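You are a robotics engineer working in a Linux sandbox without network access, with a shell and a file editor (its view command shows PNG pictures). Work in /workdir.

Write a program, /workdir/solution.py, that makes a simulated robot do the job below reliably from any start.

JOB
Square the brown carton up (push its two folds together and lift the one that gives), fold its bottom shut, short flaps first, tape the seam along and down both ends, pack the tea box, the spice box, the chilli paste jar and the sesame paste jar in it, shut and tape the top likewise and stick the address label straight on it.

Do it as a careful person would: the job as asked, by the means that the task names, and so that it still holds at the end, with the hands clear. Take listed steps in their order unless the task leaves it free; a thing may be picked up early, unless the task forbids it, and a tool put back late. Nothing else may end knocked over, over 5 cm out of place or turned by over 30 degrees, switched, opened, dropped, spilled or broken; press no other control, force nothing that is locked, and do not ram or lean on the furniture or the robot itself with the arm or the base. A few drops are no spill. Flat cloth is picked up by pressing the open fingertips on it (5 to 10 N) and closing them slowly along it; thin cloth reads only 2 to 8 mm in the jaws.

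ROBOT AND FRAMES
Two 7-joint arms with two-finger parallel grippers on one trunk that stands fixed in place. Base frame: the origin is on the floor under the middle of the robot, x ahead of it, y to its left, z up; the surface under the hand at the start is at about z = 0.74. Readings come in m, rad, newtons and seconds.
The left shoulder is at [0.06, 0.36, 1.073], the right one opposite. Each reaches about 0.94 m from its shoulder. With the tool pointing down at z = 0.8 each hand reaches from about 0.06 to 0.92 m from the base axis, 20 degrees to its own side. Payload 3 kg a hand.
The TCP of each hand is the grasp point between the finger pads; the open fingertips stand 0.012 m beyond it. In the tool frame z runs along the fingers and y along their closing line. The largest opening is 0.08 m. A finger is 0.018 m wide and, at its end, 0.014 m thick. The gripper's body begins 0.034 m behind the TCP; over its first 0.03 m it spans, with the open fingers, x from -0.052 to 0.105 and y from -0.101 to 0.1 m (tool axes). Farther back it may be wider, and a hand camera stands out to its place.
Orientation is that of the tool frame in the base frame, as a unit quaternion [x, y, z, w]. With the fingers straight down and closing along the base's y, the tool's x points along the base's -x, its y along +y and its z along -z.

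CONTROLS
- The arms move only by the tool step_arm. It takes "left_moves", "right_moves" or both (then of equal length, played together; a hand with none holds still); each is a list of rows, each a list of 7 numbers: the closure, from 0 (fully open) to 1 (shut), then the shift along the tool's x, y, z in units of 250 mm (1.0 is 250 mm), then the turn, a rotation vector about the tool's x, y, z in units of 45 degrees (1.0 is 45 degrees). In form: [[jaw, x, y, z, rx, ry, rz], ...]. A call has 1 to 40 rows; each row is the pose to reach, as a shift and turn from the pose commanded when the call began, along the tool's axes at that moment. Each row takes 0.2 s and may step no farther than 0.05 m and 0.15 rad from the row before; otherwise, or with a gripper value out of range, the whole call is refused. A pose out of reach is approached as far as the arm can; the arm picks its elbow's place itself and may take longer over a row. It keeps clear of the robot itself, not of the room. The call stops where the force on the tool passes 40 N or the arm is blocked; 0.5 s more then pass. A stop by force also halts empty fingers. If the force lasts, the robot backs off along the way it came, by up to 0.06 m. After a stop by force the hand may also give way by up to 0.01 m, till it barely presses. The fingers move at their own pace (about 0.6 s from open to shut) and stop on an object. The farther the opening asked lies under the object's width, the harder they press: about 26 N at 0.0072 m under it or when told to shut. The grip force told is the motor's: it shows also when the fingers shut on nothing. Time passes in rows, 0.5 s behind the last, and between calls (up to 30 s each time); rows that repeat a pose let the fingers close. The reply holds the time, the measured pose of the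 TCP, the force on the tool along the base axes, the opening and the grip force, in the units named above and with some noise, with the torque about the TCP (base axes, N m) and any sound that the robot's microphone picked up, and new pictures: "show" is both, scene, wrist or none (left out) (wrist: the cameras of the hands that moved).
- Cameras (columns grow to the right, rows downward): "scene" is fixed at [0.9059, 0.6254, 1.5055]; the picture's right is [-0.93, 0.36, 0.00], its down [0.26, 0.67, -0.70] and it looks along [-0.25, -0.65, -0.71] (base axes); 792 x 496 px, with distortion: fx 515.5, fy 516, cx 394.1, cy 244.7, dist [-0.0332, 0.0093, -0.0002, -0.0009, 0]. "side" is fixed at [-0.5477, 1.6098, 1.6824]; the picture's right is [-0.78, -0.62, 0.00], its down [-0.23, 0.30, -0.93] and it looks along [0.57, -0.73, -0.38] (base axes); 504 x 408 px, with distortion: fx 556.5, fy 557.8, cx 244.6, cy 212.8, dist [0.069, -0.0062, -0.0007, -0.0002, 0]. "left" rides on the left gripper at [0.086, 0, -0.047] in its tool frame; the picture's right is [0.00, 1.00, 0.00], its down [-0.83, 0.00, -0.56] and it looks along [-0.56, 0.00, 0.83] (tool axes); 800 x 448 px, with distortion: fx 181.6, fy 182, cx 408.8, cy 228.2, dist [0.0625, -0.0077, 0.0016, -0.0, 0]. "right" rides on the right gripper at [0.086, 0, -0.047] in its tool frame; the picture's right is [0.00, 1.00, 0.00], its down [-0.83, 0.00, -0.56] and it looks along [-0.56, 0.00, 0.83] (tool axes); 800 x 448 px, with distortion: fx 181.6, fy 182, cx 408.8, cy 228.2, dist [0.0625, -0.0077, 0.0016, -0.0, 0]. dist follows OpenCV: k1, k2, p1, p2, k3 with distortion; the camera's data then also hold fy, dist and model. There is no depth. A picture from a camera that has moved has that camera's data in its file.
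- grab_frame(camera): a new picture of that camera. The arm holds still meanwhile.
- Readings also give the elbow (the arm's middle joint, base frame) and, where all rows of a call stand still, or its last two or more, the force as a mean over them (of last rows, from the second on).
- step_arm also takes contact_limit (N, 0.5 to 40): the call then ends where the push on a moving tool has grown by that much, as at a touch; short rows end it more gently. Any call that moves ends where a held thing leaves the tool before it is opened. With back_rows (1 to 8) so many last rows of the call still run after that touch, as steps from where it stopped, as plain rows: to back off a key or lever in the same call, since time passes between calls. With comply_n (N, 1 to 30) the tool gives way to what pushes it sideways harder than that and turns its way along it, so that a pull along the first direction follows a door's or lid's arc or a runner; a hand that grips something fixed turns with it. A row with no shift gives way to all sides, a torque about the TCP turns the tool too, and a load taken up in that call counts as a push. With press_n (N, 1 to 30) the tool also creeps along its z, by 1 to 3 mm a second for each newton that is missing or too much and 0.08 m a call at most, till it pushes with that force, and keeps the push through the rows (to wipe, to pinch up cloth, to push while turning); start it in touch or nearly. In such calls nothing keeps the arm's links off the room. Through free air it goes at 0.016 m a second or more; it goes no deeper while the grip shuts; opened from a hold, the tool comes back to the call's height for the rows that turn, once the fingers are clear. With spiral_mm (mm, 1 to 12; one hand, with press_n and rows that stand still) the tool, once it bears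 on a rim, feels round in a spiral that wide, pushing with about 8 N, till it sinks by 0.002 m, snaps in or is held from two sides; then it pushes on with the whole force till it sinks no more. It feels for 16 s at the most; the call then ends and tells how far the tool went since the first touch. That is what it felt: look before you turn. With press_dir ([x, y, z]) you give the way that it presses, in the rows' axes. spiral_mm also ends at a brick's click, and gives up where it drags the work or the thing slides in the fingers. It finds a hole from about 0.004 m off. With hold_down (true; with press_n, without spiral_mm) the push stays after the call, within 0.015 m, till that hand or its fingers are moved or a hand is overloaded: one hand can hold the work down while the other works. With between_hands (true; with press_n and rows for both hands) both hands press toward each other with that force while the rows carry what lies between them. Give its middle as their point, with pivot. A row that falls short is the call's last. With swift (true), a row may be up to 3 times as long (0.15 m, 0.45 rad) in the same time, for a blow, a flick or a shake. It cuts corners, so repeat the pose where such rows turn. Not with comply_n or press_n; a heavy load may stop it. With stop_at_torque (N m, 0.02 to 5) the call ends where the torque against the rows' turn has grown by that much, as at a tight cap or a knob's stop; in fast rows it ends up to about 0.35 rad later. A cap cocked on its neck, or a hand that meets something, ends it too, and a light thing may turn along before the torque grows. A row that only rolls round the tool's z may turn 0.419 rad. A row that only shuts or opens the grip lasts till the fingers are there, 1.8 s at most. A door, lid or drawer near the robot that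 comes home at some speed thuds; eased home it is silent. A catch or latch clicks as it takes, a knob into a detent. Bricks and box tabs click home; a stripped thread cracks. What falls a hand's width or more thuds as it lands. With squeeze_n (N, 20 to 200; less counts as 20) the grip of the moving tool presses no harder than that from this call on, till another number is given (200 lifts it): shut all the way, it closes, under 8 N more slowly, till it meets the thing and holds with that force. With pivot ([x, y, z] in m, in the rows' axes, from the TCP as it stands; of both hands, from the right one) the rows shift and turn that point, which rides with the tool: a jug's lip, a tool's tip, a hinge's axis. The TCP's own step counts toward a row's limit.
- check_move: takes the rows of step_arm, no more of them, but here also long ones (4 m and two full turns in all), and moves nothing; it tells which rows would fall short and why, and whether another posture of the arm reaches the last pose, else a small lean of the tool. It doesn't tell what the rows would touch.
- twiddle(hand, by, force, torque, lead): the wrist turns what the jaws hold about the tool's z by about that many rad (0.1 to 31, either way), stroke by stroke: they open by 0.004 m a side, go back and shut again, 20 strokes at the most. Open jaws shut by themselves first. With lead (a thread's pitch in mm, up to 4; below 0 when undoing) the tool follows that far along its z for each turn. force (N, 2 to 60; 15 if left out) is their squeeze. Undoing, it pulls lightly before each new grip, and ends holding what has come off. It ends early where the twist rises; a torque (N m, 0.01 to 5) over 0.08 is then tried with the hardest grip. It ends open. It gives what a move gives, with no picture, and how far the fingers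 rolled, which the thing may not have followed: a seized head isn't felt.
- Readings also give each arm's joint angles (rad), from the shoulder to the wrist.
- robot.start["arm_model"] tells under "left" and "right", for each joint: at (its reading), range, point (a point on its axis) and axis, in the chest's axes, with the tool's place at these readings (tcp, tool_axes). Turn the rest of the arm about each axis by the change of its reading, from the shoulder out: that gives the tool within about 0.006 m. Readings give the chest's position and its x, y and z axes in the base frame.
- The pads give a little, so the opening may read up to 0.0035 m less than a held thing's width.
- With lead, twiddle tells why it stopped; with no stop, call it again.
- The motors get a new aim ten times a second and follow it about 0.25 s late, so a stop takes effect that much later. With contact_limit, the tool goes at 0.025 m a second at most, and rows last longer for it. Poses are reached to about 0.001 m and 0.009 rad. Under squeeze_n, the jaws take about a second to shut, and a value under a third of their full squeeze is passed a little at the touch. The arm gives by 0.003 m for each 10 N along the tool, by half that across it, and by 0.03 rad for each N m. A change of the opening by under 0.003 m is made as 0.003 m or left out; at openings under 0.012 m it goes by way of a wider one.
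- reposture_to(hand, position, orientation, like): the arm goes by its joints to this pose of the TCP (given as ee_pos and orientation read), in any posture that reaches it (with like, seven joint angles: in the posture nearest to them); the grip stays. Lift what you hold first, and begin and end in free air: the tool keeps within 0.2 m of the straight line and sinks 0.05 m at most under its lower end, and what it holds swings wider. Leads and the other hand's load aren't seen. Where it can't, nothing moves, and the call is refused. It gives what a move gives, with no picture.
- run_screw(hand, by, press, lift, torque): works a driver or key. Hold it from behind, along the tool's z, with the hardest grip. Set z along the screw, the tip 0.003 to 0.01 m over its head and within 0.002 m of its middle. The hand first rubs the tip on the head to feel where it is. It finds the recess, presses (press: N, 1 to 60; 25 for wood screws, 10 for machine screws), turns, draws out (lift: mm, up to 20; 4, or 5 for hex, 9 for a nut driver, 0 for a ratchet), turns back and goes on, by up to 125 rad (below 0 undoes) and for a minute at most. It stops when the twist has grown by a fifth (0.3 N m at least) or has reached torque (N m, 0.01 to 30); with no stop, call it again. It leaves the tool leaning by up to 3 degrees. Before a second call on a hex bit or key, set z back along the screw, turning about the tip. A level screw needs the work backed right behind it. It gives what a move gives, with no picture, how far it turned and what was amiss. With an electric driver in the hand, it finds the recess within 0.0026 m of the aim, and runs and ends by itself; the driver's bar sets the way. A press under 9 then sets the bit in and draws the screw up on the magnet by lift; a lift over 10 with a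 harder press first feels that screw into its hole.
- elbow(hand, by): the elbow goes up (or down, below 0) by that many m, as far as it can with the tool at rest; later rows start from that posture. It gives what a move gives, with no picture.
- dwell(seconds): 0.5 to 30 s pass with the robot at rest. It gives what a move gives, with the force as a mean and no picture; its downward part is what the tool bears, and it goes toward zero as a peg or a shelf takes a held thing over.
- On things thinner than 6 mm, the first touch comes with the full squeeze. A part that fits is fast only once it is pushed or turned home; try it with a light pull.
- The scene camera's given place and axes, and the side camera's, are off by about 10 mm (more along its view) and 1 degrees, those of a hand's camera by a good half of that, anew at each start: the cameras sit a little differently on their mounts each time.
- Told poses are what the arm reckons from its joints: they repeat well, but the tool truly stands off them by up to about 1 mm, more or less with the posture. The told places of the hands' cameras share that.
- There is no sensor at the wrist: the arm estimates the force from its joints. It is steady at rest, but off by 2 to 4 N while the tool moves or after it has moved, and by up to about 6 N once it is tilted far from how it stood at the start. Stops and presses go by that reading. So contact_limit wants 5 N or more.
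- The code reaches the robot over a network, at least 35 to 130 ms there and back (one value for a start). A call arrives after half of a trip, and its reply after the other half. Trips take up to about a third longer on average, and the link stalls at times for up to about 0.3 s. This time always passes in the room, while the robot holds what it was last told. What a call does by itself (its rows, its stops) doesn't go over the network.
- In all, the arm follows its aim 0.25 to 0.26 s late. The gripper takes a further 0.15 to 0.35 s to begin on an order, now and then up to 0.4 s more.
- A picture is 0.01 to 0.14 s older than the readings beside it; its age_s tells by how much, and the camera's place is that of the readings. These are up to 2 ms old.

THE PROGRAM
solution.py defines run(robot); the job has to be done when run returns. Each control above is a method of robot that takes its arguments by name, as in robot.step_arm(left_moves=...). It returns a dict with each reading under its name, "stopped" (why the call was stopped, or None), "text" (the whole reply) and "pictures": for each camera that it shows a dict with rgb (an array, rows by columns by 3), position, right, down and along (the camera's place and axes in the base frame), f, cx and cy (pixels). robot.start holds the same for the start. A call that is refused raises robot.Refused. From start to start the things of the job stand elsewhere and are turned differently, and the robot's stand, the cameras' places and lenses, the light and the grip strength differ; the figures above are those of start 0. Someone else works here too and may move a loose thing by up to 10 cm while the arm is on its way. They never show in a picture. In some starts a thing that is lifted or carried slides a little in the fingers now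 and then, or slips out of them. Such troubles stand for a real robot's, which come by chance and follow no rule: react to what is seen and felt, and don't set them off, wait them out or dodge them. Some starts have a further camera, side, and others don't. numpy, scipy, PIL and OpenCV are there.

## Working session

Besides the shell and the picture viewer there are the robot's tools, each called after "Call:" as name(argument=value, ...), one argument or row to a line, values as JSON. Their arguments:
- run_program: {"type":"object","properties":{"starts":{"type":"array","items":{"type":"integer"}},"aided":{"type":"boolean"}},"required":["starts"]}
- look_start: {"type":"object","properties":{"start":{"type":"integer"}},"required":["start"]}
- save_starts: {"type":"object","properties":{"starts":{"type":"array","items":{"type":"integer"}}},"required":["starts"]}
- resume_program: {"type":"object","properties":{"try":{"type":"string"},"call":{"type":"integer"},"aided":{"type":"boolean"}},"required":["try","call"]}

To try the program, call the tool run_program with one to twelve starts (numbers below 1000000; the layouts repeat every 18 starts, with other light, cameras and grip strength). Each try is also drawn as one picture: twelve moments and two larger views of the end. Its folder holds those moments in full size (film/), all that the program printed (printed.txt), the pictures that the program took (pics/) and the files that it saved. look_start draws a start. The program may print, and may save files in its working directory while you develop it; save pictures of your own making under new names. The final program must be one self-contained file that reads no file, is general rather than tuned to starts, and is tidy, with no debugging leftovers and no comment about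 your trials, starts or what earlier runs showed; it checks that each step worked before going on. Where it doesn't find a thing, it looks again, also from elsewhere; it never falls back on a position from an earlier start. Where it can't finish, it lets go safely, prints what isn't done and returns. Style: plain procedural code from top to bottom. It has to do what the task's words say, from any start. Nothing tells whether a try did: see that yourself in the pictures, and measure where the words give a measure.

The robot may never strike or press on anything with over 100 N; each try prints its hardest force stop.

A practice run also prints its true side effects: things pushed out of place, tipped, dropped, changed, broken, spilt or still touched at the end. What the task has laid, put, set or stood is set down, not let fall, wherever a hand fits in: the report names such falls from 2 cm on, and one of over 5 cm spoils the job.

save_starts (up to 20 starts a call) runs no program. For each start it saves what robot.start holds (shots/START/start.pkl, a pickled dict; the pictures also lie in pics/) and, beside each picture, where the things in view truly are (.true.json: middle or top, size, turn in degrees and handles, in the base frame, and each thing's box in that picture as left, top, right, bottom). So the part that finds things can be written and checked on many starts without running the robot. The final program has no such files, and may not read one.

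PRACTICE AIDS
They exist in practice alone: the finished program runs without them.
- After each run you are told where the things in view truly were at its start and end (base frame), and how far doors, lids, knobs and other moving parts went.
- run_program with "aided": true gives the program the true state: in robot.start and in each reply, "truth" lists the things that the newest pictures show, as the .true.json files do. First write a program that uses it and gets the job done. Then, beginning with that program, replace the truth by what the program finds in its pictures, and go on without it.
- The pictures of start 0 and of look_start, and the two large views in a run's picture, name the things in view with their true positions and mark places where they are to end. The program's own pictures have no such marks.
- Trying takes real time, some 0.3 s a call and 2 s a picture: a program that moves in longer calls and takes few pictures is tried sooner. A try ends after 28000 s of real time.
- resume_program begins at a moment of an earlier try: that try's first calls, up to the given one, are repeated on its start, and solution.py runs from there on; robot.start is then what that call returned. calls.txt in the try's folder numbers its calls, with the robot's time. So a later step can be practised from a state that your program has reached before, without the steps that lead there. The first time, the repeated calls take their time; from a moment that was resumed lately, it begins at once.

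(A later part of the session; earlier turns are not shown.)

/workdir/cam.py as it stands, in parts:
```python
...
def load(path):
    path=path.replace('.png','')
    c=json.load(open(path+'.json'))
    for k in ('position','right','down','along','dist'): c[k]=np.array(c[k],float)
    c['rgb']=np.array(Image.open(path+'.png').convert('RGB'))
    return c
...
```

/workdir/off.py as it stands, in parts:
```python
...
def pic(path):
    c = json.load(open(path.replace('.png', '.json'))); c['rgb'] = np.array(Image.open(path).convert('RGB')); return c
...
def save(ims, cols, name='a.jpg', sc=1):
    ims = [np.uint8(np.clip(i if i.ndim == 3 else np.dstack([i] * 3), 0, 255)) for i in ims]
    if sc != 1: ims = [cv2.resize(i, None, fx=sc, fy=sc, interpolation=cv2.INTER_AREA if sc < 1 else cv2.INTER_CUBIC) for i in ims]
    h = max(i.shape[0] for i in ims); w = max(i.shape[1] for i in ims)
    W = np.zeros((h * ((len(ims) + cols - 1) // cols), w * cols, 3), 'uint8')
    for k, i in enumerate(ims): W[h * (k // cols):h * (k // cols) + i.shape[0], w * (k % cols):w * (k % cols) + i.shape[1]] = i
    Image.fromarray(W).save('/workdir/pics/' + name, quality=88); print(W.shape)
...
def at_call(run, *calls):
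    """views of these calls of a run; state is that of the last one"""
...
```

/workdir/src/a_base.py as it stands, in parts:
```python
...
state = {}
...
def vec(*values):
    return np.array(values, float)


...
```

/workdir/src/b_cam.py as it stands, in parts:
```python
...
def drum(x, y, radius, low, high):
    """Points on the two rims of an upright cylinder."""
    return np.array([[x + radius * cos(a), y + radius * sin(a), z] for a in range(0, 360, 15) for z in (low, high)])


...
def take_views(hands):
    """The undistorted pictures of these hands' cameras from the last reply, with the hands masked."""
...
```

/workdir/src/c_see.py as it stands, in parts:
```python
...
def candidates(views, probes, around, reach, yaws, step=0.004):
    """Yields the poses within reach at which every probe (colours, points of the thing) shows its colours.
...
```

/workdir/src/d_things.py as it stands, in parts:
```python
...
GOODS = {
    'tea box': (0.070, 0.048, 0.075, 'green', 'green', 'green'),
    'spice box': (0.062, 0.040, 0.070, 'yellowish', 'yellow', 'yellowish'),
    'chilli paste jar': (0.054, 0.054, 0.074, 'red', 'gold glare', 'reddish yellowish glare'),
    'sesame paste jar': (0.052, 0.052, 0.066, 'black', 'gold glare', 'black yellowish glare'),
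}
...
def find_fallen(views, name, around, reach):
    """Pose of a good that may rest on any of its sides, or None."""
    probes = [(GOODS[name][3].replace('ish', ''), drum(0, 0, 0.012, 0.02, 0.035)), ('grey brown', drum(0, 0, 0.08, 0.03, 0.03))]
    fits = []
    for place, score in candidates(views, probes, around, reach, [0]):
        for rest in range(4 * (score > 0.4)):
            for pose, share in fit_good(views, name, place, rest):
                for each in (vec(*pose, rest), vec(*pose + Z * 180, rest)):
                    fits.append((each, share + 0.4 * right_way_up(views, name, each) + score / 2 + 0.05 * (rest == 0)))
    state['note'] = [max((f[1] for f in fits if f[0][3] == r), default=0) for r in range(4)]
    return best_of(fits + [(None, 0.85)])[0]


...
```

```bash
cd /workdir && cat b.py && sed -n 121,200p src/d_things.py && python3 b.py 0 8
```

```text
"""b.py FIRST LAST [run dir] [scene=1,2] [x=extra.py]: builds the development solution"""
import sys, glob, pickle, base64, py_compile
a = [x for x in sys.argv[1:] if '=' not in x]; o = dict(x.split('=') for x in sys.argv[1:] if '=' in x)
saved = ''
if len(a) > 2:
    m = pickle.load(open(f'/workdir/runs/{a[2]}/marks.pkl', 'rb'))[int(o.get('mark', a[0]))]; saved = base64.b64encode(m).decode(); print('resume at call', pickle.loads(m)['calls'])
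s = ''.join(open(f).read() for f in sorted(glob.glob('/workdir/src/*.py')))
if 'x' in o: s += '\n' + open(o['x']).read()
s += f"\nFIRST, LAST, SAVED, SCENE = {a[0]}, {a[1]}, '{saved}', [{o.get('scene', '')}]\n" + open('/workdir/dev/devtail.py').read()
open('/workdir/solution.py', 'w').write(s); py_compile.compile('/workdir/solution.py', doraise=True)


def on_gun(points, pose):
    """Points of the gun that rests at pose (x, y, yaw, rest)."""
    turn, height = GUN_RESTS[int(pose[3])]
    return placed((points - Z * 0.029) @ turn.T + Z * height, pose)


def find_gun(views, around, reach):
    """Pose of the tape gun, its roller toward the yaw, or None."""
    handle = 'red', level_grid(np.linspace(-0.145, -0.045, 8), [-0.022, -0.012], 0.029).reshape(-1, 3)
    roll, hub = (drum(0.037, 0.01, radius, 0.052, 0.052) for radius in (0.047, 0.025))
    band = 'orange', drum(0.037, 0.01, 0.045, 0.02, 0.04)
    marks = ([('orange', roll), ('red', hub)],
             [('orange brown', roll[roll[:, 1] > 0.03] - Z * 0.046), ('steel', hub[hub[:, 1] < 0.01] - Z * 0.046)], [band], [band])
    fits = [(None, 1.28)]
    for rest, probes in enumerate(marks):
        probes = [(colours, (on_gun(points, (0, 0, 0, rest)) * 2).round(2) / 2 - Z * TABLE) for colours, points in probes + [handle]]
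        pose, score = search(views, probes, around, reach, range(-180, 180, 3))
        if score > 0.62:
            pose, share = fit(views, lambda values: [on_gun(part, (*values, rest)) for part in GUN], 'reddish yellowish', pose, (0.02, 0.02, 10))
            fits.append((vec(*pose, rest), (score + share) * (share > 0.35)))
        if fits[-1][1] > 1.6:
            break
    state['note'] = [entry[1] for entry in fits[1:]]
    return best_of(fits)[0]


LABEL = block((-0.057, -0.038, 0), (0.057, 0.038, 0))[::2]


def find_label(views, around, reach):
    """Pose of the label on its feeder, which it overhangs toward the robot."""
    probes = [('white', level_grid(np.linspace(-0.052, 0.052, 7), [-0.034, 0.034], 0.075).reshape(-1, 3)),
              ('dark', level_grid(np.linspace(-0.02, 0.075, 5), [-0.05, 0.05], 0.07).reshape(-1, 3))]
    fits = []
    for first in range(-90, 90, 36):
        pose, score = search(views, probes, around, reach, range(first, first + 36, 6), 0.003)
        pose, share = fit(views, lambda values: [placed(LABEL + Z * 0.075, values)], 'white', pose, (0.02, 0.02, 15), (8, 6, 4, 3))
        fits.append((pose, score * share))
    pose, quality = best_of(fits)
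    state['note'] = [entry[1] for entry in fits]
    return pose if quality > 0.4 else None


def find_table_edge(views, y):
    """The x at which the table begins, near this y."""
    xs = np.arange(0.2, 0.75, 0.004)
    share = agreement(views, 'grey', level_grid(xs, y + np.arange(-0.3, 0.3, 0.004), TABLE)).mean(1)
    rise = np.convolve(share, [1] * 4 + [0.0] + [-1] * 4, 'same') + np.convolve(share, [0.3] * 12 + [0] + [-0.3] * 12, 'same')
    return xs[12 + rise[12:-12].argmax()]


def find_tube(views, around):
    """Pose of the wall that the opened carton lies on, and the angle to which its short walls are raised."""
    def shape(values):
        lower, upper = vec(0, 0, 0.0017), vec(0, -0.152 * cos(values[3]), 0.0017 + 0.152 * sin(values[3]))
        long, short = block((-0.126, -0.105, -0.0017), (0.126, 0.105, 0.0017)), block((-0.122, -0.108, 0), (0.122, 0.108, 0))
        return [placed(part, values) for part in (long + lower, long + upper, np.vstack([short + lower, short + upper]))]

    fits = []
    for raised in (85, 60, 35, 8):
        corners = np.vstack(shape((0, 0, 0, raised))[:2])[::2] - Z * TABLE
        pose, _ = search(views, [('brown', 0.9 * corners + 0.1 * corners.mean(0))], around, 0.12, around[2] + np.arange(-30, 31, 5))
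        fits.append(fit(views, shape, 'brown', (*pose, raised), (0.03, 0.03, 10, 20), (14, 10, 6, 3, 3)))
        if fits[-1][1] > 0.8:
            break
    values, share = best_of(fits)
    state['note'] = (share,)
    return values if share > 0.5 else None


# Half the carton's length and width, from its middle to the middle of a wall.
LONG, SHORT = 0.1065, 0.0765
FLAPS = {'left': Y, 'right': -Y, 'far': X, 'near': -X}


def hinge(flap):
    """Distance of an upper flap's hinge from the standing carton's axis, and its height over the table."""
    long_flap = state['carton']['lengthwise'] == (flap in HANDS)
```

Call:
run_program(
  starts=[62,68],
  aided=true,
)

```text
start 62: the program ran to its end; ended at 359 s after 147 calls; force stops 0; side effects: none; picture: runs/097_start62/film.png
truly, at the start (base frame, m): brown carton middle [0.624, -0.103, 0.742], turned -83.0 degrees; tea box middle [0.631, 0.087, 0.777], turned 116.0 degrees; brown carton inside top [0.579, -0.108, 0.818], turned -83.0 degrees; spice box middle [0.519, 0.193, 0.775], turned 60.0 degrees; chilli paste jar middle [0.805, 0.118, 0.777], turned 128.0 degrees; sesame paste jar middle [0.616, 0.181, 0.773], turned 35.0 degrees; address label middle [0.891, -0.436, 0.815], turned -74.0 degrees; brown carton back bottom flap middle [0.553, -0.262, 0.751], turned to 0.0 degrees (shut 90.0, open 0.0); brown carton right bottom flap middle [0.56, -0.292, 0.744], turned to -0.0 degrees (shut 90.0, open 0.0); brown carton back wall middle [0.641, -0.252, 0.751], turned to 178.0 degrees (shut 90.0, open 0.0); brown carton front bottom flap middle [0.535, -0.113, 0.742], turned to 0.0 degrees (shut 90.0, open 0.0); brown carton left bottom flap middle [0.536, -0.083, 0.748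], turned to 0.0 degrees (shut 90.0, open 0.0); brown carton left wall middle [0.62, -0.073, 0.748], turned to 2.0 degrees (shut 90.0, open 0.0); brown carton back top flap middle [0.729, -0.242, 0.751], turned to 0.0 degrees (shut 90.0, open 0.0); brown carton front top flap middle [0.712, -0.093, 0.742], turned to 0.0 degrees (shut 90.0, open 0.0); brown carton left top flap middle [0.705, -0.063, 0.748], turned to 0.0 degrees (shut 90.0, open 0.0)
truly, at the end (base frame, m): brown carton middle [0.605, -0.047, 0.866], turned -1.0 degrees; tea box middle [0.52, 0.571, 0.777], turned 90.0 degrees; brown carton inside top [0.606, 0.029, 0.911], turned -1.0 degrees; spice box middle [0.619, 0.675, 0.775], turned 90.0 degrees; chilli paste jar middle [0.619, 0.572, 0.777], turned 145.0 degrees; sesame paste jar middle [0.519, 0.676, 0.773], turned 48.0 degrees; address label middle [0.891, -0.436, 0.815], turned -74.0 degrees; brown carton back bottom flap middle [0.613, 0.068, 0.917], turned to 90.3 degrees (shut 90.0, open 0.0); brown carton back wall middle [0.613, 0.106, 0.866], turned to 92.5 degrees (shut 90.0, open 0.0); brown carton left bottom flap middle [0.541, 0.028, 0.913], turned to 90.0 degrees (shut 90.0, open 0.0); red tape gun middle [0.679, -0.507, 0.769], turned -5.0 degrees; brown carton front bottom flap middle [0.606, -0.009, 0.917], turned to 90.3 degrees (shut 90.0, open 0.0); brown carton right bottom flap middle [0.678, 0.03, 0.913], turned to 90.0 degrees (shut 90.0, open 0.0); brown carton left wall middle [0.502, 0.031, 0.866], turned to 87.5 degrees (shut 90.0, open 0.0); brown carton back top flap middle [0.613, 0.105, 0.778], turned to 1.5 degrees (shut 90.0, open 0.0); brown carton right wall middle [0.716, 0.028, 0.866], turned to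 87.5 degrees (shut 90.0, open 0.0)
truly, parts that move: brown carton back bottom flap turns from 90 (shut) to 0 (open) degrees: 0 at the start, 0 to 90.3 on the way, 90.3 at the end; brown carton right bottom flap turns from 90 (shut) to 0 (open) degrees: -0 at the start, -0 to 109.7 on the way, 90 at the end; brown carton back wall turns from 90 (shut) to 0 (open) degrees: 178 at the start, 45 to 178 on the way, 92.5 at the end; brown carton front bottom flap turns from 90 (shut) to 0 (open) degrees: 0 at the start, 0 to 90.3 on the way, 90.3 at the end; brown carton left bottom flap turns from 90 (shut) to 0 (open) degrees: 0 at the start, 0 to 113 on the way, 90 at the end; brown carton left wall turns from 90 (shut) to 0 (open) degrees: 2 at the start, 2 to 135 on the way, 87.5 at the end; brown carton back top flap turns from 90 (shut) to 0 (open) degrees: 0 at the start, -0.2 to 2.4 on the way, 1.5 at the end; brown carton front top flap turns from 90 (shut) to 0 (open) degrees: 0 at the start, 0 to 3.1 on the way, 0.8 at the end

start 68: the program ran to its end; ended at 357 s after 149 calls; force stops 0; side effects: none; picture: runs/097_start68/film.png
truly, at the start (base frame, m): brown carton middle [0.658, -0.034, 0.742], turned -74.0 degrees; tea box middle [0.574, 0.186, 0.777], turned 140.0 degrees; brown carton inside top [0.615, -0.046, 0.818], turned -74.0 degrees; spice box middle [0.683, 0.289, 0.775], turned 163.0 degrees; chilli paste jar middle [0.664, 0.209, 0.777], turned -85.0 degrees; sesame paste jar middle [0.853, 0.311, 0.773], turned -172.0 degrees; address label middle [0.926, -0.34, 0.815], turned -88.0 degrees; brown carton back bottom flap middle [0.612, -0.202, 0.751], turned to 0.0 degrees (shut 90.0, open 0.0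); brown carton back wall middle [0.698, -0.179, 0.751], turned to 178.0 degrees (shut 90.0, open 0.0); brown carton back top flap middle [0.783, -0.155, 0.751], turned to 0.0 degrees (shut 90.0, open 0.0); brown carton front bottom flap middle [0.572, -0.058, 0.742], turned to 0.0 degrees (shut 90.0, open 0.0); brown carton left bottom flap middle [0.568, -0.028, 0.748], turned to 0.0 degrees (shut 90.0, open 0.0); brown carton left wall middle [0.649, -0.005, 0.748], turned to 2.0 degrees (shut 90.0, open 0.0); red tape gun middle [0.697, -0.439, 0.769], turned 5.0 degrees; brown carton front top flap middle [0.743, -0.01, 0.742], turned to 0.0 degrees (shut 90.0, open 0.0); brown carton left top flap middle [0.731, 0.018, 0.748], turned to 0.0 degrees (shut 90.0, open 0.0)
truly, at the end (base frame, m): brown carton middle [0.604, -0.046, 0.866], turned 0.0 degrees; tea box middle [0.566, 0.601, 0.777], turned 90.0 degrees; brown carton inside top [0.604, 0.03, 0.911], turned 0.0 degrees; spice box middle [0.567, 0.706, 0.775], turned -90.0 degrees; chilli paste jar middle [0.667, 0.601, 0.777], turned -71.0 degrees; sesame paste jar middle [0.668, 0.705, 0.773], turned 93.0 degrees; address label middle [0.926, -0.34, 0.815], turned -88.0 degrees; brown carton back bottom flap middle [0.611, 0.069, 0.917], turned to 90.3 degrees (shut 90.0, open 0.0); brown carton back wall middle [0.611, 0.107, 0.866], turned to 92.5 degrees (shut 90.0, open 0.0); red tape gun middle [0.697, -0.42, 0.769], turned 5.0 degrees; brown carton left bottom flap middle [0.539, 0.029, 0.913], turned to 90.0 degrees (shut 90.0, open 0.0); brown carton right bottom flap middle [0.676, 0.031, 0.913], turned to 90.0 degrees (shut 90.0, open 0.0); brown carton front bottom flap middle [0.604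, -0.008, 0.917], turned to 90.3 degrees (shut 90.0, open 0.0); brown carton left wall middle [0.501, 0.031, 0.866], turned to 87.5 degrees (shut 90.0, open 0.0); brown carton back top flap middle [0.611, 0.106, 0.778], turned to 1.5 degrees (shut 90.0, open 0.0); brown carton right wall middle [0.714, 0.03, 0.866], turned to 87.5 degrees (shut 90.0, open 0.0)
truly, parts that move: brown carton back bottom flap turns from 90 (shut) to 0 (open) degrees: 0 at the start, -0.1 to 90.3 on the way, 90.3 at the end; brown carton back wall turns from 90 (shut) to 0 (open) degrees: 178 at the start, 45 to 178 on the way, 92.5 at the end; brown carton back top flap turns from 90 (shut) to 0 (open) degrees: 0 at the start, -0.3 to 3.1 on the way, 1.5 at the end; brown carton front bottom flap turns from 90 (shut) to 0 (open) degrees: 0 at the start, -0.1 to 90.3 on the way, 90.3 at the end; brown carton left bottom flap turns from 90 (shut) to 0 (open) degrees: 0 at the start, 0 to 110.4 on the way, 90 at the end; brown carton left wall turns from 90 (shut) to 0 (open) degrees: 2 at the start, 2 to 135 on the way, 87.5 at the end; brown carton front top flap turns from 90 (shut) to 0 (open) degrees: 0 at the start, 0 to 3 on the way, 0.8 at the end; brown carton left top flap turns from 90 (shut) to 0 (open) degrees: 0 at the start, 0 to 0 on the way, -0 at the end
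```

```bash
cd /workdir && cat runs/096_start62/pics/037_left.json; echo; cat src/b_cam.py src/c_see.py | grep -n "def take_views" -A28; grep -n "def candidates" -B45 -A25 src/c_see.py; grep -n "^COLOURS" -A32 src/*.py
```

```text
{"position": [0.7877, 0.0314, 0.9114], "right": [-0.9843, 0.1765, -0.0005], "down": [0.1458, 0.8153, 0.5604], "along": [0.0993, 0.5515, -0.8283], "f": 181.6, "cx": 408.8, "cy": 228.2, "fy": 182.0, "dist": [0.0625, -0.0077, 0.0016, -0.0, 0], "model": "radial", "age_s": 0.031}
53:def take_views(hands):
54-    """The undistorted pictures of these hands' cameras from the last reply, with the hands masked."""
55-    views = []
56-    for hand in hands:
57-        picture = state['reply']['pictures'][hand]
58-        lens = np.array([[picture['f'], 0, picture['cx']], [0, picture.get('fy', picture['f']), picture['cy']], [0, 0, 1]])
59-        size = picture['rgb'].shape[1::-1]
60-        u, v = cv2.initUndistortRectifyMap(lens, vec(*picture.get('dist', [0] * 5)), None, lens, size, cv2.CV_32FC1)
61-        axes = Rotation.from_matrix(np.column_stack([picture[key] for key in ('right', 'down', 'along')])).as_matrix()
62-        views.append(dict(hand=hand, place=vec(*picture['position']), axes=axes, focal=np.diag(lens)[:2],
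63-                          centre=lens[:2, 2], rgb=cv2.remap(np.ascontiguousarray(picture['rgb']), u, v, cv2.INTER_CUBIC),
64-                          covered=(u > 1) & (v > 2) & (u < size[0] - 2) & (v < size[1] - 2),
65-                          hands=[solid for each in HANDS if each in (hand, 'left') or aim(each)[2] < 1
66-                                 for solid in hand_solids(each)]))
67-        update_view(views[-1])
68-    return views
69-
70-
71-def look(**poses):
72-    """Moves the named hands to these poses, as far as their reach and a wall on the right allow, and returns their views."""
73-    poses = {hand: shifted(pose, Y * max(0, state['wall'] + 0.13 - pose[0][1])) for hand, pose in poses.items()}
74-    move(**{hand: route(hand, within_reach(hand, pose)) for hand, pose in poses.items()}, hold=1, show='wrist')
75-    for hand in poses:
76-        accept_pose(hand, 0.5)
77-    return take_views(poses)
78-
79-
80-def sample(view, image, points):
81-    """An image's values where a grid of points falls in the view."""
23-    'grey': ((-0.23, 0.09), (-0.15, 0.14), (0.45, 9)),
24-}
25-
26-
27-def balance(views):
28-    """Takes each camera's colour cast and brightness from the grey table ahead of the robot."""
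29-    state['grey'] = {}
30-    for hand in HANDS:
31-        pixels = np.vstack([view['rgb'][draw(view, [block((0.55, -0.4, TABLE), (0.75, 0.2, TABLE))]) & view['clear']]
32-                            for view in views if view['hand'] == hand]) + 1.0
33-        pixels = pixels[np.ptp(pixels, axis=1) < 0.3 * pixels.max(1)]
34-        state['grey'][hand] = np.median(pixels / pixels[:, 1:2], 0) * np.median(pixels[:, 1])
35-
36-
37-def likeness(view, colours):
38-    """For each pixel, from 0 to 1, how well it fits any of the named colours."""
39-    if colours not in view:
40-        image = cv2.GaussianBlur(np.float32(view['rgb'] / state['grey'][view['hand']]), (0, 0), 0.7) + 0.04
41-        brightness = np.where(view['rgb'][..., 1] > 228, 8, image.max(2))
42-        values = np.log(image[..., 0] / image[..., 1]), np.log(image[..., 1] / image[..., 2]), brightness
43-        view[colours] = np.max([np.min([np.clip(0.5 + np.minimum(value - low, high - value) / soft, 0, 1)
44-                                        for value, (low, high), soft in zip(values, COLOURS[name], (0.06, 0.1, 0.3))], 0)
45-                                for name in colours.split()], 0)
46-    return view[colours]
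47-
48-
49-def agreement(views, colours, points):
50-    """The mean likeness of a grid of points over the views that see them."""
51-    total = sum(sample(view, likeness(view, colours) * view['clear'], points) for view in views)
52-    return (total + 0.03) / (sum(sample(view, view['clear'], points) for view in views) + 0.1)
53-
54-
55-def level_grid(xs, ys, height):
56-    return np.stack([*np.meshgrid(xs, ys, indexing='ij'), np.full((len(xs), len(ys)), height)], -1)
57-
58-
59-def placed(points, pose):
60-    """Points of a thing that stands on the table at pose (x, y, yaw)."""
61-    return np.asarray(points) @ rot(Z, pose[2]).T + vec(pose[0], pose[1], TABLE)
62-
63-
64-def best_of(candidates):
65-    return max(candidates, key=lambda candidate: candidate[1])
66-
67-
68:def candidates(views, probes, around, reach, yaws, step=0.004):
69-    """Yields the poses within reach at which every probe (colours, points of the thing) shows its colours.
70-
71-    Each comes with its score, the best first.
72-    """
73-    margin = int(max(np.linalg.norm(points[:, :2], axis=1).max() for _, points in probes) / step) + 2
74-    xs, ys = (around[i] + step * np.arange(-int(reach / step) - margin, int(reach / step) + margin + 1) for i in (0, 1))
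75-    layers = {(colours, height): agreement(views, colours, level_grid(xs, ys, TABLE + height))
76-              for colours, points in probes for height in set(points[:, 2].round(3))}
77-    size, scores = len(xs) - 2 * margin, []
78-    for yaw in yaws:
79-        score = 1
80-        for colours, points in probes:
81-            cells = np.rint(points @ rot(Z, yaw).T / step).astype(int) + margin
82-            score = score * sum(layers[colours, height][i:i + size, j:j + size]
83-                                for (i, j, _), height in zip(cells, points[:, 2].round(3))) / len(points)
84-        scores.append(cv2.GaussianBlur(score, (0, 0), 1) ** (1 / len(probes)))
85-    scores = np.array(scores)
86-    for _ in range(4):
87-        k, i, j = np.unravel_index(scores.argmax(), scores.shape)
88-        yield vec(xs[i + margin], ys[j + margin], yaws[k]), scores[k, i, j]
89-        scores[:, max(0, i - 8):i + 9, max(0, j - 8):j + 9] = 0
90-
91-
92-def search(*arguments):
93-    return next(candidates(*arguments))
src/c_see.py:7:COLOURS = {
src/c_see.py-8-    'brown': ((0.09, 0.33), (0.12, 0.50), (0.25, 9)),
src/c_see.py-9-    'green': ((-2, -0.17), (0.07, 2), (0, 9)),
src/c_see.py-10-    'yellow': ((0.08, 0.39), (0.58, 3), (0.4, 9)),
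src/c_see.py-11-    'gold': ((-0.08, 0.19), (0.20, 0.80), (0.6, 9)),
src/c_see.py-12-    'brass': ((0.05, 0.27), (0.50, 0.95), (0.4, 9)),
src/c_see.py-13-    'amber': ((0.22, 0.42), (0.45, 3), (0.85, 9)),
src/c_see.py-14-    'glare': ((-0.15, 0.2), (-0.15, 0.8), (7, 9)),
src/c_see.py-15-    'red': ((0.45, 3), (-0.3, 0.4), (0.2, 9)),
src/c_see.py-16-    'orange': ((0.29, 0.56), (0.42, 1.2), (0.2, 9)),
src/c_see.py-17-    'reddish': ((0.22, 3), (-0.3, 3), (0.2, 9)),
src/c_see.py-18-    'yellowish': ((-0.08, 3), (0.19, 3), (0.2, 9)),
src/c_see.py-19-    'black': ((-0.2, 0.25), (-0.3, 0.3), (-1, 0.6)),
src/c_see.py-20-    'dark': ((-0.25, 0.05), (-0.3, 0.08), (-1, 0.95)),
src/c_see.py-21-    'white': ((-0.07, 0.09), (-0.06, 0.13), (1.15, 9)),
src/c_see.py-22-    'steel': ((-2, 0.16), (-2, 0.25), (0.3, 9)),
src/c_see.py-23-    'grey': ((-0.23, 0.09), (-0.15, 0.14), (0.45, 9)),
src/c_see.py-24-}
src/c_see.py-25-
src/c_see.py-26-
src/c_see.py-27-def balance(views):
src/c_see.py-28-    """Takes each camera's colour cast and brightness from the grey table ahead of the robot."""
src/c_see.py-29-    state['grey'] = {}
src/c_see.py-30-    for hand in HANDS:
src/c_see.py-31-        pixels = np.vstack([view['rgb'][draw(view, [block((0.55, -0.4, TABLE), (0.75, 0.2, TABLE))]) & view['clear']]
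src/c_see.py-32-                            for view in views if view['hand'] == hand]) + 1.0
src/c_see.py-33-        pixels = pixels[np.ptp(pixels, axis=1) < 0.3 * pixels.max(1)]
src/c_see.py-34-        state['grey'][hand] = np.median(pixels / pixels[:, 1:2], 0) * np.median(pixels[:, 1])
src/c_see.py-35-
src/c_see.py-36-
src/c_see.py-37-def likeness(view, colours):
src/c_see.py-38-    """For each pixel, from 0 to 1, how well it fits any of the named colours."""
src/c_see.py-39-    if colours not in view:
```

```bash
cd /workdir && cat > t1.py <<'EOF'
exec(open('off.py').read())
save([pic(f'runs/096_start62/pics/{n}_left.png')['rgb'] for n in ('037','038','039','041')],2,sc=.8)
EOF
python3 t1.py
```

```text
(716, 1280, 3)
```

View /workdir/pics/a.jpg

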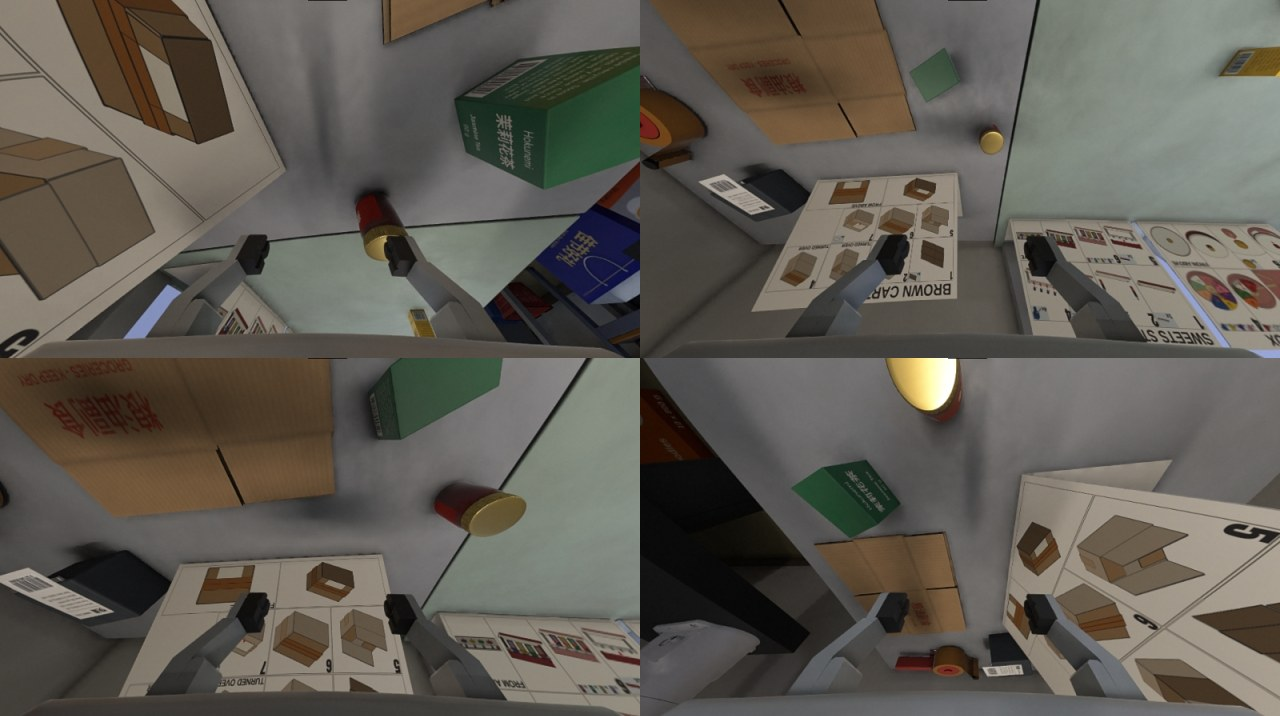

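```bash
cd /workdir && sed -n 1,52p src/b_cam.py && cat >> off.py <<'EOF'
def from_json(path, hand='left', width=.08):
    """a view from a picture and its json alone; the state has to be loaded"""
    c = pic(path); A = Rotation.from_matrix(np.column_stack([c[k] for k in ('right', 'down', 'along')])).as_matrix()
    M = Rotation.from_matrix(np.column_stack([[0, 1, 0], [-.829, 0, -.559], [-.559, 0, .829]])).as_matrix()
    T = A @ M.T; p = np.array(c['position']) - T @ [.086, 0, -.047]
    r = dict(state['reply']); r['pictures'] = {hand: c}
    r.update({hand + '_ee_pos': p, hand + '_orientation': Rotation.from_matrix(T).as_quat(), hand + '_width': width}); state['reply'] = r
    return take_views([hand])
EOF
cat > t1.py <<'EOF'
exec(open('off.py').read())
at_call('097_start62', 30)
V = [from_json(f'runs/096_start62/pics/{n}_left.png')[0] for n in ('037','038','039','041')]
n='chilli paste jar'; a=vec(.805,.118,0,0)
for vs in ([V[1]], V[:2], V[1:3], V[1:], V[2:]):
    t=time.time(); print(find_fallen(vs,n,a,.3), state['note'], time.time()-t)
    probes = [(GOODS[n][3].replace('ish', ''), drum(0, 0, 0.012, 0.02, 0.035)), ('grey brown', drum(0, 0, 0.08, 0.03, 0.03))]
    print([(p[:2],round(s,2)) for p,s in candidates(vs, probes, a, .3, [0])])
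print(state['board'])
EOF
python3 t1.py; grep -n "find_anew\|seek(" src/*.py
```

```text
# ---------------------------------------------------------------- hand cameras

def block(low, high):
    """The eight corners of an axis-parallel block."""
    return np.array([[x, y, z] for x in (low[0], high[0]) for y in (low[1], high[1]) for z in (low[2], high[2])])


def drum(x, y, radius, low, high):
    """Points on the two rims of an upright cylinder."""
    return np.array([[x + radius * cos(a), y + radius * sin(a), z] for a in range(0, 360, 15) for z in (low, high)])


def hand_solids(hand):
    """Generous convex solids around the fingers, the gripper's body, the camera, the wrist and a held good."""
    position, axes = measured(hand)
    half = opening(hand) / 2
    finger = np.vstack([block((-0.012, half - 0.003, 0.015), (0.012, half + 0.018, -0.01)),
                        block((-0.014, half - 0.003, -0.025), (0.014, half + 0.03, -0.04))])
    solids = [finger, finger * [1, -1, 1], block((-0.055, -0.105, -0.036), (0.034, 0.105, -0.13)),
              block((0.1, -0.03, -0.05), (0.12, 0.03, -0.12)), drum(0, 0, 0.06, -0.11, -0.28)]
    if hand == 'left' and aim(hand)[2] == 1:
        solids.append(block((-0.04, -half - 0.004, -0.02), (0.04, half + 0.004, 0.07)))
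    return [position + solid @ axes.T for solid in solids]


def camera(view):
    """Place and axes (right, down, along) of a view, corrected for how the camera sits on its mount."""
    error = state['mount'][view['hand']]
    return view['place'] + view['axes'] @ error[:3], view['axes'] @ Rotation.from_rotvec(error[3:]).as_matrix()


def project(view, points):
    local = (points - view['camera'][0]) @ view['camera'][1]
    return local[..., :2] / np.maximum(local[..., 2:], 0.004) * view['focal'] + view['centre']


def draw(view, solids):
    """Mask of the pixels that the convex solids cover."""
    mask = np.zeros(view['rgb'].shape[:2], np.uint8)
    for solid in solids:
        if ((solid - view['camera'][0]) @ view['camera'][1][:, 2]).min() > 0.004:
            cv2.fillConvexPoly(mask, cv2.convexHull(np.int32(project(view, solid) * 16)), 1, shift=4)
    return mask > 0


def update_view(view):
    view['camera'] = camera(view)
    view['clear'] = view['covered'] & ~draw(view, view['hands'])


src/e_steps.py:150:def seek(hand, name, find):
src/e_steps.py:163:def find_anew(name):
src/e_steps.py:165:    seek('left', name, lambda views, around: find_fallen(views, name, around, 0.3))
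src/e_steps.py:232:                return find_anew(name)
src/e_steps.py:246:            pose = find_anew(name)
src/e_steps.py:252:                find_anew(name)
src/e_steps.py:285:            find_anew(name)
src/f_flaps.py:252:            find_anew(name)
src/g_tape.py:69:            seek('right', 'tape gun', lambda views, place: find_gun(views, place, 0.45))
src/g_tape.py:453:        seek('right', 'label', lambda views, place: find_label(views, place, 0.2))Traceback (most recent call last):
  File "/workdir/t1.py", line 2, in <module>
    at_call('097_start62', 30)
    ~~~~~~~^^^^^^^^^^^^^^^^^^^
  File "<string>", line 49, in at_call
KeyError: 30
```

```bash
cd /workdir && python3 -c "
import pickle
R=pickle.load(open('runs/097_start62/replies.pkl','rb')); print(sorted(R))" && sed -i 's/at_call(.097_start62., 30)/at_call("097_start62", 11)/' t1.py && python3 t1.py; cat dev/devtail.py; sed -n 205,262p src/f_flaps.py; grep -n "^def recover" -A75 src/g_tape.py
```

```text
[2, 3, 4, 5, 6, 8, 18, 28, 39, 48, 53, 61, 71, 76, 82, 90, 92, 101, 102, 136, 138, 140, 142, 143]


# ======== development harness
import pickle, traceback, io, contextlib, base64
np.set_printoptions(precision=3, suppress=True, linewidth=200)
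DEV = {'n': 0, 'T': {}, 'R': {}}
def mm(v): return ','.join('%.0f' % (1000 * x) for x in v)
def truth_line(r):
    T = {t['name']: t for t in r.get('truth') or []}
    DEV['T'].update(T); out = []
    if 'brown carton' in T: t = T['brown carton']; out.append(f"C{mm(t['centre'])} y{t['yaw']:.0f} t{t['tilt']}")
    if 'address label' in T and DEV.get('label'): t = T['address label']; return ' '.join(out) + f" L{mm(t['centre'])} y{t['yaw']} t{t['tilt']} z{mm(t['foot_top_z'])}"
    if 'brown carton inside' in T: out.append('I' + mm(T['brown carton inside']['top']))
    a = {''.join(w[0] for w in n.split()[2:]): t['now'] for n, t in T.items() if 'now' in t}
    w = a.get('lw', a.get('rw', 180 - a.get('bw', np.nan)))
    return ' '.join(out) + ' w%.0f' % w + ''.join(f' {e}:' + '/'.join('%.0f' % a[k + e + 'f'] if k + e + 'f' in a else '.' for k in 'fblr') for e in 'bt') if a else ' '.join(out)
class Spy:
    def __init__(self, robot): self.robot = robot; self.start = robot.start; self.Refused = robot.Refused
    def __getattr__(self, name):
        def call(**kw):
            if DEV.get('scene') and name == 'step_arm' and 'show' not in kw: kw['show'] = 'scene'
            r = getattr(self.robot, name)(**kw); DEV['n'] += 1
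            if r.get('pictures'): DEV['R'][DEV['n']] = ({**r, 'pictures': {c: {k: v for k, v in p.items() if k != 'rgb'} for c, p in r['pictures'].items()}}, pickle.dumps({k: v for k, v in state.items() if k not in ('robot', 'reply', 'views')}))
            hs = [h for h in HANDS if h + '_moves' in kw or kw.get('hand') == h or np.linalg.norm(r[h + '_wrist_force']) > 7]
            extra = [l for l in r['text'].split('\n') if l and not l.startswith(('t:', 'left_', 'right_', 'chest', 'left joints', 'right joints', 'stops so', 'hardest press'))]
            def one(h):
                e = vec(*r[h + '_ee_pos']) - aim(h)[0]
                return f"{h[0]}:{mm(r[h + '_ee_pos'])}" + (f" e{mm(e)}" if abs(e).max() > .0015 else '') + f" F{mm(vec(*r[h + '_wrist_force']) / 1000)} w{r[h + '_width'] * 1000:.0f}" + (' q' + ','.join('%.1f' % q for q in r[h + '_joint angles']) + ' el' + mm(r[h + '_elbow']) if r[h + '_elbow'][1] < -.41 or abs(r[h + '_joint angles'][4]) > 2.4 or abs(r[h + '_joint angles'][6] + .785) > 2.6 or DEV.get('q') else '')
            if not DEV.get('label') and 'held' in state and .018 < r['right_width'] < .035 and 'right' in hs:
                p, R = vec(*r['right_ee_pos']), Rotation.from_quat(r['right_orientation']).as_matrix()
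                extra.append('rol' + mm((p + R @ (state['held'][0] + state['held'][1] @ ROLLER) - on_carton(0, 0, 0)) @ rot(Z, state['carton']['pose'][2])) + ' T%.2f a%.1f' % (r['right_torque'][1], Rotation.from_matrix(R @ aim('right')[1].T).as_rotvec(degrees=True)[1]))
            print(f"[{DEV['n']}]", '' if name == 'step_arm' else name, *map(one, hs), DEV.pop('s', ''), '!!' + '; '.join(extra)[:150] if extra and not (name == 'elbow' and 'leant' not in r['text']) else '', '|' + truth_line(r) if kw.get('show') and r.get('truth') else '')
            return r
        return call
real_interpolate = interpolate
def interpolate(*a):
    rows = real_interpolate(*a)
    DEV['s'] = ' '.join(f"S{h[0]}{1000 * s:.0f}" for h in rows if (s := max(stretch(h, *r[:2]) for r in rows[h])) > .703)
    return rows
def spy_on(fname, key=None):
    f = globals()[fname]
    def g(views, *a):
        res = f(views, *a); c = state.get('carton')
        if fname == 'find_carton': txt = f"{res is not None} {mm(c['pose'][:2])} y{c['pose'][2]:.1f} sk{c.get('skew', 0):.1f} " + '/'.join('%.0f' % c['flaps'][k] for k in FLAPS)
        else: txt = 'None' if res is None else mm(res[:2]) + ' ' + ' '.join('%.1f' % x for x in res[2:])
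        t = DEV['T'].get(key or a[0])
        print('  *', fname[5:], a[0] if not key else '', txt, '(' + ' '.join('%.0f' % (100 * x) for x in state.get('note', ())) + ')', f"true {mm(t.get('centre', t.get('top')))} y{t['yaw']:.0f} t{t.get('tilt', '')}" if t else '', truth_line(state['reply']).split(' w')[-1] if fname in ('find_carton', 'find_tube') else '')
        return res
    globals()[fname] = g
for _f, _k in (('find_good', None), ('find_fallen', None), ('find_packed', None), ('find_flat', 'brown carton'), ('find_tube', 'brown carton'), ('find_carton', 'brown carton inside'), ('find_gun', 'red tape gun'), ('find_label', 'address label')): spy_on(_f, _k)
real_run, real_begin = run, begin
def run(robot):
    buf = io.StringIO(); marks = {}
    def mark(i): marks.setdefault(i, pickle.dumps({**{k: v for k, v in state.items() if k not in ('robot', 'reply', 'views')}, 'calls': DEV['n']}))
    def dev_begin(robot):
        real_begin(robot)
        if SAVED:
            s = pickle.loads(base64.b64decode(SAVED)); DEV['n'] = s.pop('calls'); state.update(s)
    def wrapped(i, name, step):
        def go():
            mark(i); print(f"=== {i} {name} t={state['reply']['t']}"); DEV['scene'] = i in SCENE; DEV['label'] = 'label' in name
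            try: step()
            except Exception:
                print('failed', ' < '.join(f'{f.name}:{f.lineno}' for f in traceback.extract_tb(__import__('sys').exc_info()[2])[::-1][:4]), traceback.format_exc().strip().split('\n')[-1][:100]); raise
            mark(i + 1)
        return go
    globals()['begin'] = dev_begin
    STEPS[:] = [(name, wrapped(i, name, step)) for i, (name, step) in enumerate(STEPS)][FIRST:LAST + 1]
    with contextlib.redirect_stdout(buf):
        try: real_run(Spy(robot))
        except Exception: print('crashed', traceback.format_exc().strip().split('\n')[-1])
    open('log.txt', 'w').write(buf.getvalue()); pickle.dump(marks, open('marks.pkl', 'wb')); pickle.dump(DEV['R'], open('replies.pkl', 'wb'))

    def grip(hand, middle, share, half=0.0745):
        yaw = carton['pose'][2] + (goal[2] - carton['pose'][2]) * share
        return between_hands(hand, middle, yaw, 180 * share - 90, half, 0.2, 6)

    move_both(lambda hand: grip(hand, start + Z * 0.12, 0, 0.11))
    move_both(lambda hand: grip(hand, start, 0, 0.095), speed=0.08)
    move_both(lambda hand: grip(hand, start, 0), speed=0.03, hold=2)
    move_both(lambda hand: [grip(hand, start + Z * 0.06, 0), grip(hand, start + Z * 0.06, 0.5), grip(hand, end + Z * 0.08, 1)], speed=0.1, turn=0.6)
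    move_both(lambda hand: grip(hand, end, 1), speed=0.05)
    move_both(lambda hand: [grip(hand, end, 1, 0.082), grip(hand, end, 1, 0.1), grip(hand, end + Z * 0.2, 1, 0.12)], speed=0.15)
    turn_hands_down()
    carton.update(pose=goal, middle=0.0527)
    check_flaps(FLAPS, 0, 30)


# Where the goods stand in the carton: a box and a jar on each short flap of its bottom.
SLOTS = {'chilli paste jar': (0.042, -0.036), 'sesame paste jar': (-0.042, -0.036),
         'tea box': (-0.041, 0.033), 'spice box': (0.041, 0.033)}


def pack_good(name):
    """Stands one good in its slot, and takes it anew if it is then seen elsewhere."""
    carton, (x, y), (_, width, height) = state['carton'], SLOTS[name], GOODS[name][:3]
    level = max(0.063, height - 0.012)

    def in_slot(rise=0):
        return placed((x + y * sin(carton['skew']), y, FLOOR + level + rise), carton['pose']), rot(Z, carton['pose'][2] - 90) @ axes, 1

    seen = None
    for _ in range(5):
        if seen is None:
            grasp, turn = pick_good(name, height - level, True, 32)
            axes, held = rot(Z, -state['places'][name][2] - turn) @ grasp[1], True
        else:
            yaw = carton['pose'][2] - 90
            yaw += wrap(seen[2] - yaw, 180) * ('box' in name)
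            axes, held = down(), lift_good('left', name, (placed(Z * (FLOOR + level + 0.003), seen), down(yaw), jaw_for(width + 0.012)), width)
        if held and carry('left', name, low_route('left', name, in_slot())):
            find_carton(look(left=aim('left'), right=aim('right')), ())
            if carry('left', name, in_slot(0.15)):
                set_down('left', name, in_slot())
        move(left=at_height(aim('left'), TABLE + 0.21))
        views = look(left=(on_carton(0, -0.02, 0.11), down(carton['pose'][2] - 90), 0))
        look_at_carton()
        seen = find_packed(views, name, carton['pose'], 0.085)
        if seen is None:
            find_anew(name)
        elif np.linalg.norm(seen[:2] - in_slot()[0][:2]) < 0.012:
            state['places'][name] = seen
            state['packed'].add(name)
            return
    raise RuntimeError(f'the {name} does not stand in the carton')


def pack_goods():
    for name in SLOTS:
        if name not in state['packed']:
560:def recover():
561-    """Frees the hands after a trouble and sees how the carton is now."""
562-    clear_hands()
563-    if 'carton' in state:
564-        look_at_carton(HANDS)
565-    elif 'tube' in state:
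566-        look_at_tube()
567-
568-
569-STEPS = [
570-    ('find the things', survey),
571-    ('stand the goods aside', clear_goods),
572-    ('bring the carton to the working place', lambda: None),
573-    ('square the carton up', square_up),
574-    ('stand the carton bottom up', stand_up),
575-    ("fold the bottom's short flaps", fold_short_flaps),
576-    ('turn the carton lengthwise', lambda: turn_carton('taping')),
577-    ("fold the bottom's long flaps", fold_long_flaps),
578-    ('tape the bottom', tape_seam),
579-    ('turn the carton over', turn_over),
580-    ('turn the carton crosswise', lambda: turn_carton('crosswise')),
581-    ("spread the top's short flaps", spread_flaps),
582-    ('turn the carton lengthwise', lambda: turn_carton('taping')),
583-    ("spread the top's long flaps", spread_flaps),
584-    ('pack the goods', pack_goods),
585-    ("fold the top's short flaps", lambda: gather_flaps(('far', 'near'), 106)),
586-    ("raise the top's long flaps", lambda: gather_flaps(HANDS, 2)),
587-    ("fold the top's long flaps", fold_long_flaps),
588-    ('tape the top', tape_seam),
589-    ('stick the label on', stick_label),
590-]
591-
592-
593-def attempt(step, robot):
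594-    """Runs a step and returns what went wrong, or None."""
595-    try:
596-        step()
597-    except (RuntimeError, robot.Refused) as trouble:
598-        return str(trouble) or 'a move was refused'
599-    return None
600-
601-
602-def run(robot):
603-    begin(robot)
604-    for index, (name, step) in enumerate(STEPS):
605-        trouble = attempt(step, robot)
606-        for _ in range(5):
607-            if trouble:
608-                print(f'Trying again to {name}: {trouble}.')
609-                trouble = attempt(recover, robot) or attempt(step, robot)
610-        if trouble:
611-            print(f'Could not {name}: {trouble}. Not done:', '; '.join(name for name, _ in STEPS[index:]) + '.')
612-            break
613-    else:
614-        print('The carton is packed, taped and labelled.')
615-    attempt(clear_hands, robot)Traceback (most recent call last):
  File "/workdir/t1.py", line 2, in <module>
    at_call("097_start62", 11)
    ~~~~~~~^^^^^^^^^^^^^^^^^^^
  File "<string>", line 49, in at_call
KeyError: 11
```

```bash
cd /workdir && sed -i 's/, 11)/, 8)/' t1.py && python3 t1.py; grep -h -B0 "\* fallen" runs/0[6-9]*/log.txt | cut -c1-120 | awk '{print}' | tail -70
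```

```text
[  1.0488  -0.1171 191.2793   1.    ] [np.float64(0.6600314106792212), np.float64(1.0096382896992422), np.float64(1.0096382896992422), np.float64(0.7517714098095893)] 0.6140868663787842
[(array([1.105, 0.382]), np.float32(0.46)), (array([ 0.649, -0.182]), np.float32(0.45)), (array([ 1.105, -0.102]), np.float32(0.44)), (array([1.105, 0.418]), np.float32(0.44))]
[ 0.7467  0.1978 11.7014  0.    ] [np.float64(1.349656487230597), np.float64(0.9964561050402976), np.float64(0.9964561050402976), np.float64(1.1239620066922287)] 1.6154046058654785
[(array([0.753, 0.186]), np.float32(0.66)), (array([1.105, 0.382]), np.float32(0.46)), (array([ 0.649, -0.182]), np.float32(0.45)), (array([ 1.105, -0.102]), np.float32(0.44))]
[  0.7455   0.1961 -30.8753   0.    ] [np.float64(1.3343840793423032), np.float64(0.8218100510659765), np.float64(0.8218100510659765), np.float64(1.0587176755718564)] 1.1954824924468994
[(array([0.749, 0.182]), np.float32(0.6)), (array([ 1.105, -0.182]), np.float32(0.48)), (array([ 0.649, -0.182]), np.float32(0.44)), (array([ 0.525, -0.15 ]), np.float32(0.41))]
[  0.7463   0.1967 -29.6293   0.    ] [np.float64(1.3400690986351533), np.float64(0.7372012915818588), np.float64(0.7372012915818588), np.float64(1.124321351809935)] 1.690793514251709
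[(array([0.753, 0.182]), np.float32(0.54)), (array([ 0.529, -0.182]), np.float32(0.45)), (array([ 0.653, -0.182]), np.float32(0.45)), (array([0.521, 0.262]), np.float32(0.43))]
[ 0.7463  0.1966 46.9214  0.    ] [np.float64(1.3743008674080692), np.float64(0.716840334020663), np.float64(0.716840334020663), np.float64(1.1569020570214115)] 1.086576223373413
[(array([0.749, 0.182]), np.float32(0.64)), (array([0.989, 0.23 ]), np.float32(0.48)), (array([ 0.585, -0.13 ]), np.float32(0.47)), (array([ 0.957, -0.154]), np.float32(0.46))]
0.9077339635180254
--
  * fallen chilli paste jar 488,46 161.6 0.0 (143 81 81 108) true 488,46,777 y-17 t0 
--
  * fallen chilli paste jar 488,46 210.0 0.0 (153 108 108 129) true 488,46,777 y-17 t0 
--
  * fallen chilli paste jar 488,45 162.5 0.0 (143 75 75 108) true 488,46,777 y-17 t0 
--
  * fallen chilli paste jar 489,46 207.3 0.0 (154 109 109 130) true 488,46,777 y-17 t0 
--
  * fallen chilli paste jar 488,46 -19.7 0.0 (147 76 76 112) true 488,46,777 y-17 t0 
--
  * fallen chilli paste jar 488,46 29.4 0.0 (153 110 110 130) true 488,46,777 y-17 t0 
--
  * fallen chilli paste jar 488,46 -18.3 0.0 (142 75 75 108) true 488,46,777 y-17 t0 
--
  * fallen chilli paste jar 489,46 208.6 0.0 (153 111 111 130) true 488,46,777 y-17 t0 
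--
  * fallen chilli paste jar 488,46 -18.4 0.0 (141 76 76 105) true 488,46,777 y-17 t0 
--
  * fallen chilli paste jar 488,46 28.1 0.0 (153 112 112 130) true 488,46,777 y-17 t0 
--
  * fallen chilli paste jar 488,46 161.4 0.0 (145 74 74 109) true 488,46,777 y-17 t0 
--
  * fallen chilli paste jar 489,46 28.7 0.0 (153 110 110 129) true 488,46,777 y-17 t0 
--
  * fallen chilli paste jar 488,46 161.3 0.0 (147 77 77 111) true 488,46,777 y-17 t0 
--
  * fallen chilli paste jar 489,46 208.4 0.0 (154 113 113 130) true 488,46,777 y-17 t0 
--
  * fallen chilli paste jar 488,46 -19.1 0.0 (142 76 76 107) true 488,46,777 y-17 t0 
--
  * fallen chilli paste jar 488,46 207.7 0.0 (154 110 110 130) true 488,46,777 y-17 t0 
--
  * fallen chilli paste jar 488,45 161.3 0.0 (146 75 75 111) true 488,46,777 y-17 t0 
--
  * fallen chilli paste jar 488,46 209.7 0.0 (153 109 109 130) true 488,46,777 y-17 t0 
--
  * fallen chilli paste jar 488,46 -19.3 0.0 (144 77 77 108) true 488,46,777 y-17 t0 
--
  * fallen chilli paste jar 489,46 209.1 0.0 (153 109 109 130) true 488,46,777 y-17 t0 
--
  * fallen chilli paste jar 488,46 160.9 0.0 (146 80 80 111) true 488,46,777 y-17 t0 
--
  * fallen chilli paste jar 488,46 209.3 0.0 (154 109 109 130) true 488,46,777 y-17 t0 
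--
  * fallen chilli paste jar 488,46 -19.5 0.0 (144 76 76 109) true 488,46,777 y-17 t0 
--
  * fallen sesame paste jar 583,675 188.2 0.0 (145 103 103 126) true 582,675,773 y36 t0 
--
  * fallen sesame paste jar 583,675 47.4 0.0 (166 74 74 128) true 582,675,773 y36 t0 
--
  * fallen spice box 625,521 108.0 0.0 (163 124 125 120) true 625,521,775 y108 t0 
--
  * fallen spice box 625,522 107.0 0.0 (170 98 108 95) true 625,521,775 y108 t0 
--
  * fallen tea box 699,380 79.4 2.0 (125 119 169 120) true 697,380,764 y170 t90 
--
  * fallen tea box 699,380 79.4 2.0 (115 114 177 108) true 697,380,764 y170 t90 
--
  * fallen tea box 694,369 360.0 0.0 (167 131 123 95) true 692,369,777 y0 t0 
--
  * fallen tea box 693,369 179.9 0.0 (179 115 104 105) true 692,369,777 y0 t0 
--
  * fallen chilli paste jar 488,46 34.6 0.0 (154 119 119 131) true 488,46,777 y-17 t0 
--
  * fallen chilli paste jar 489,47 16.7 0.0 (141 80 80 103) true 488,46,777 y-17 t0 
--
  * fallen spice box 499,606 90.1 0.0 (152 133 125 147) true 498,606,775 y-90 t0 
--
  * fallen spice box 499,606 90.3 0.0 (181 115 113 106) true 498,606,775 y-90 t0 
```

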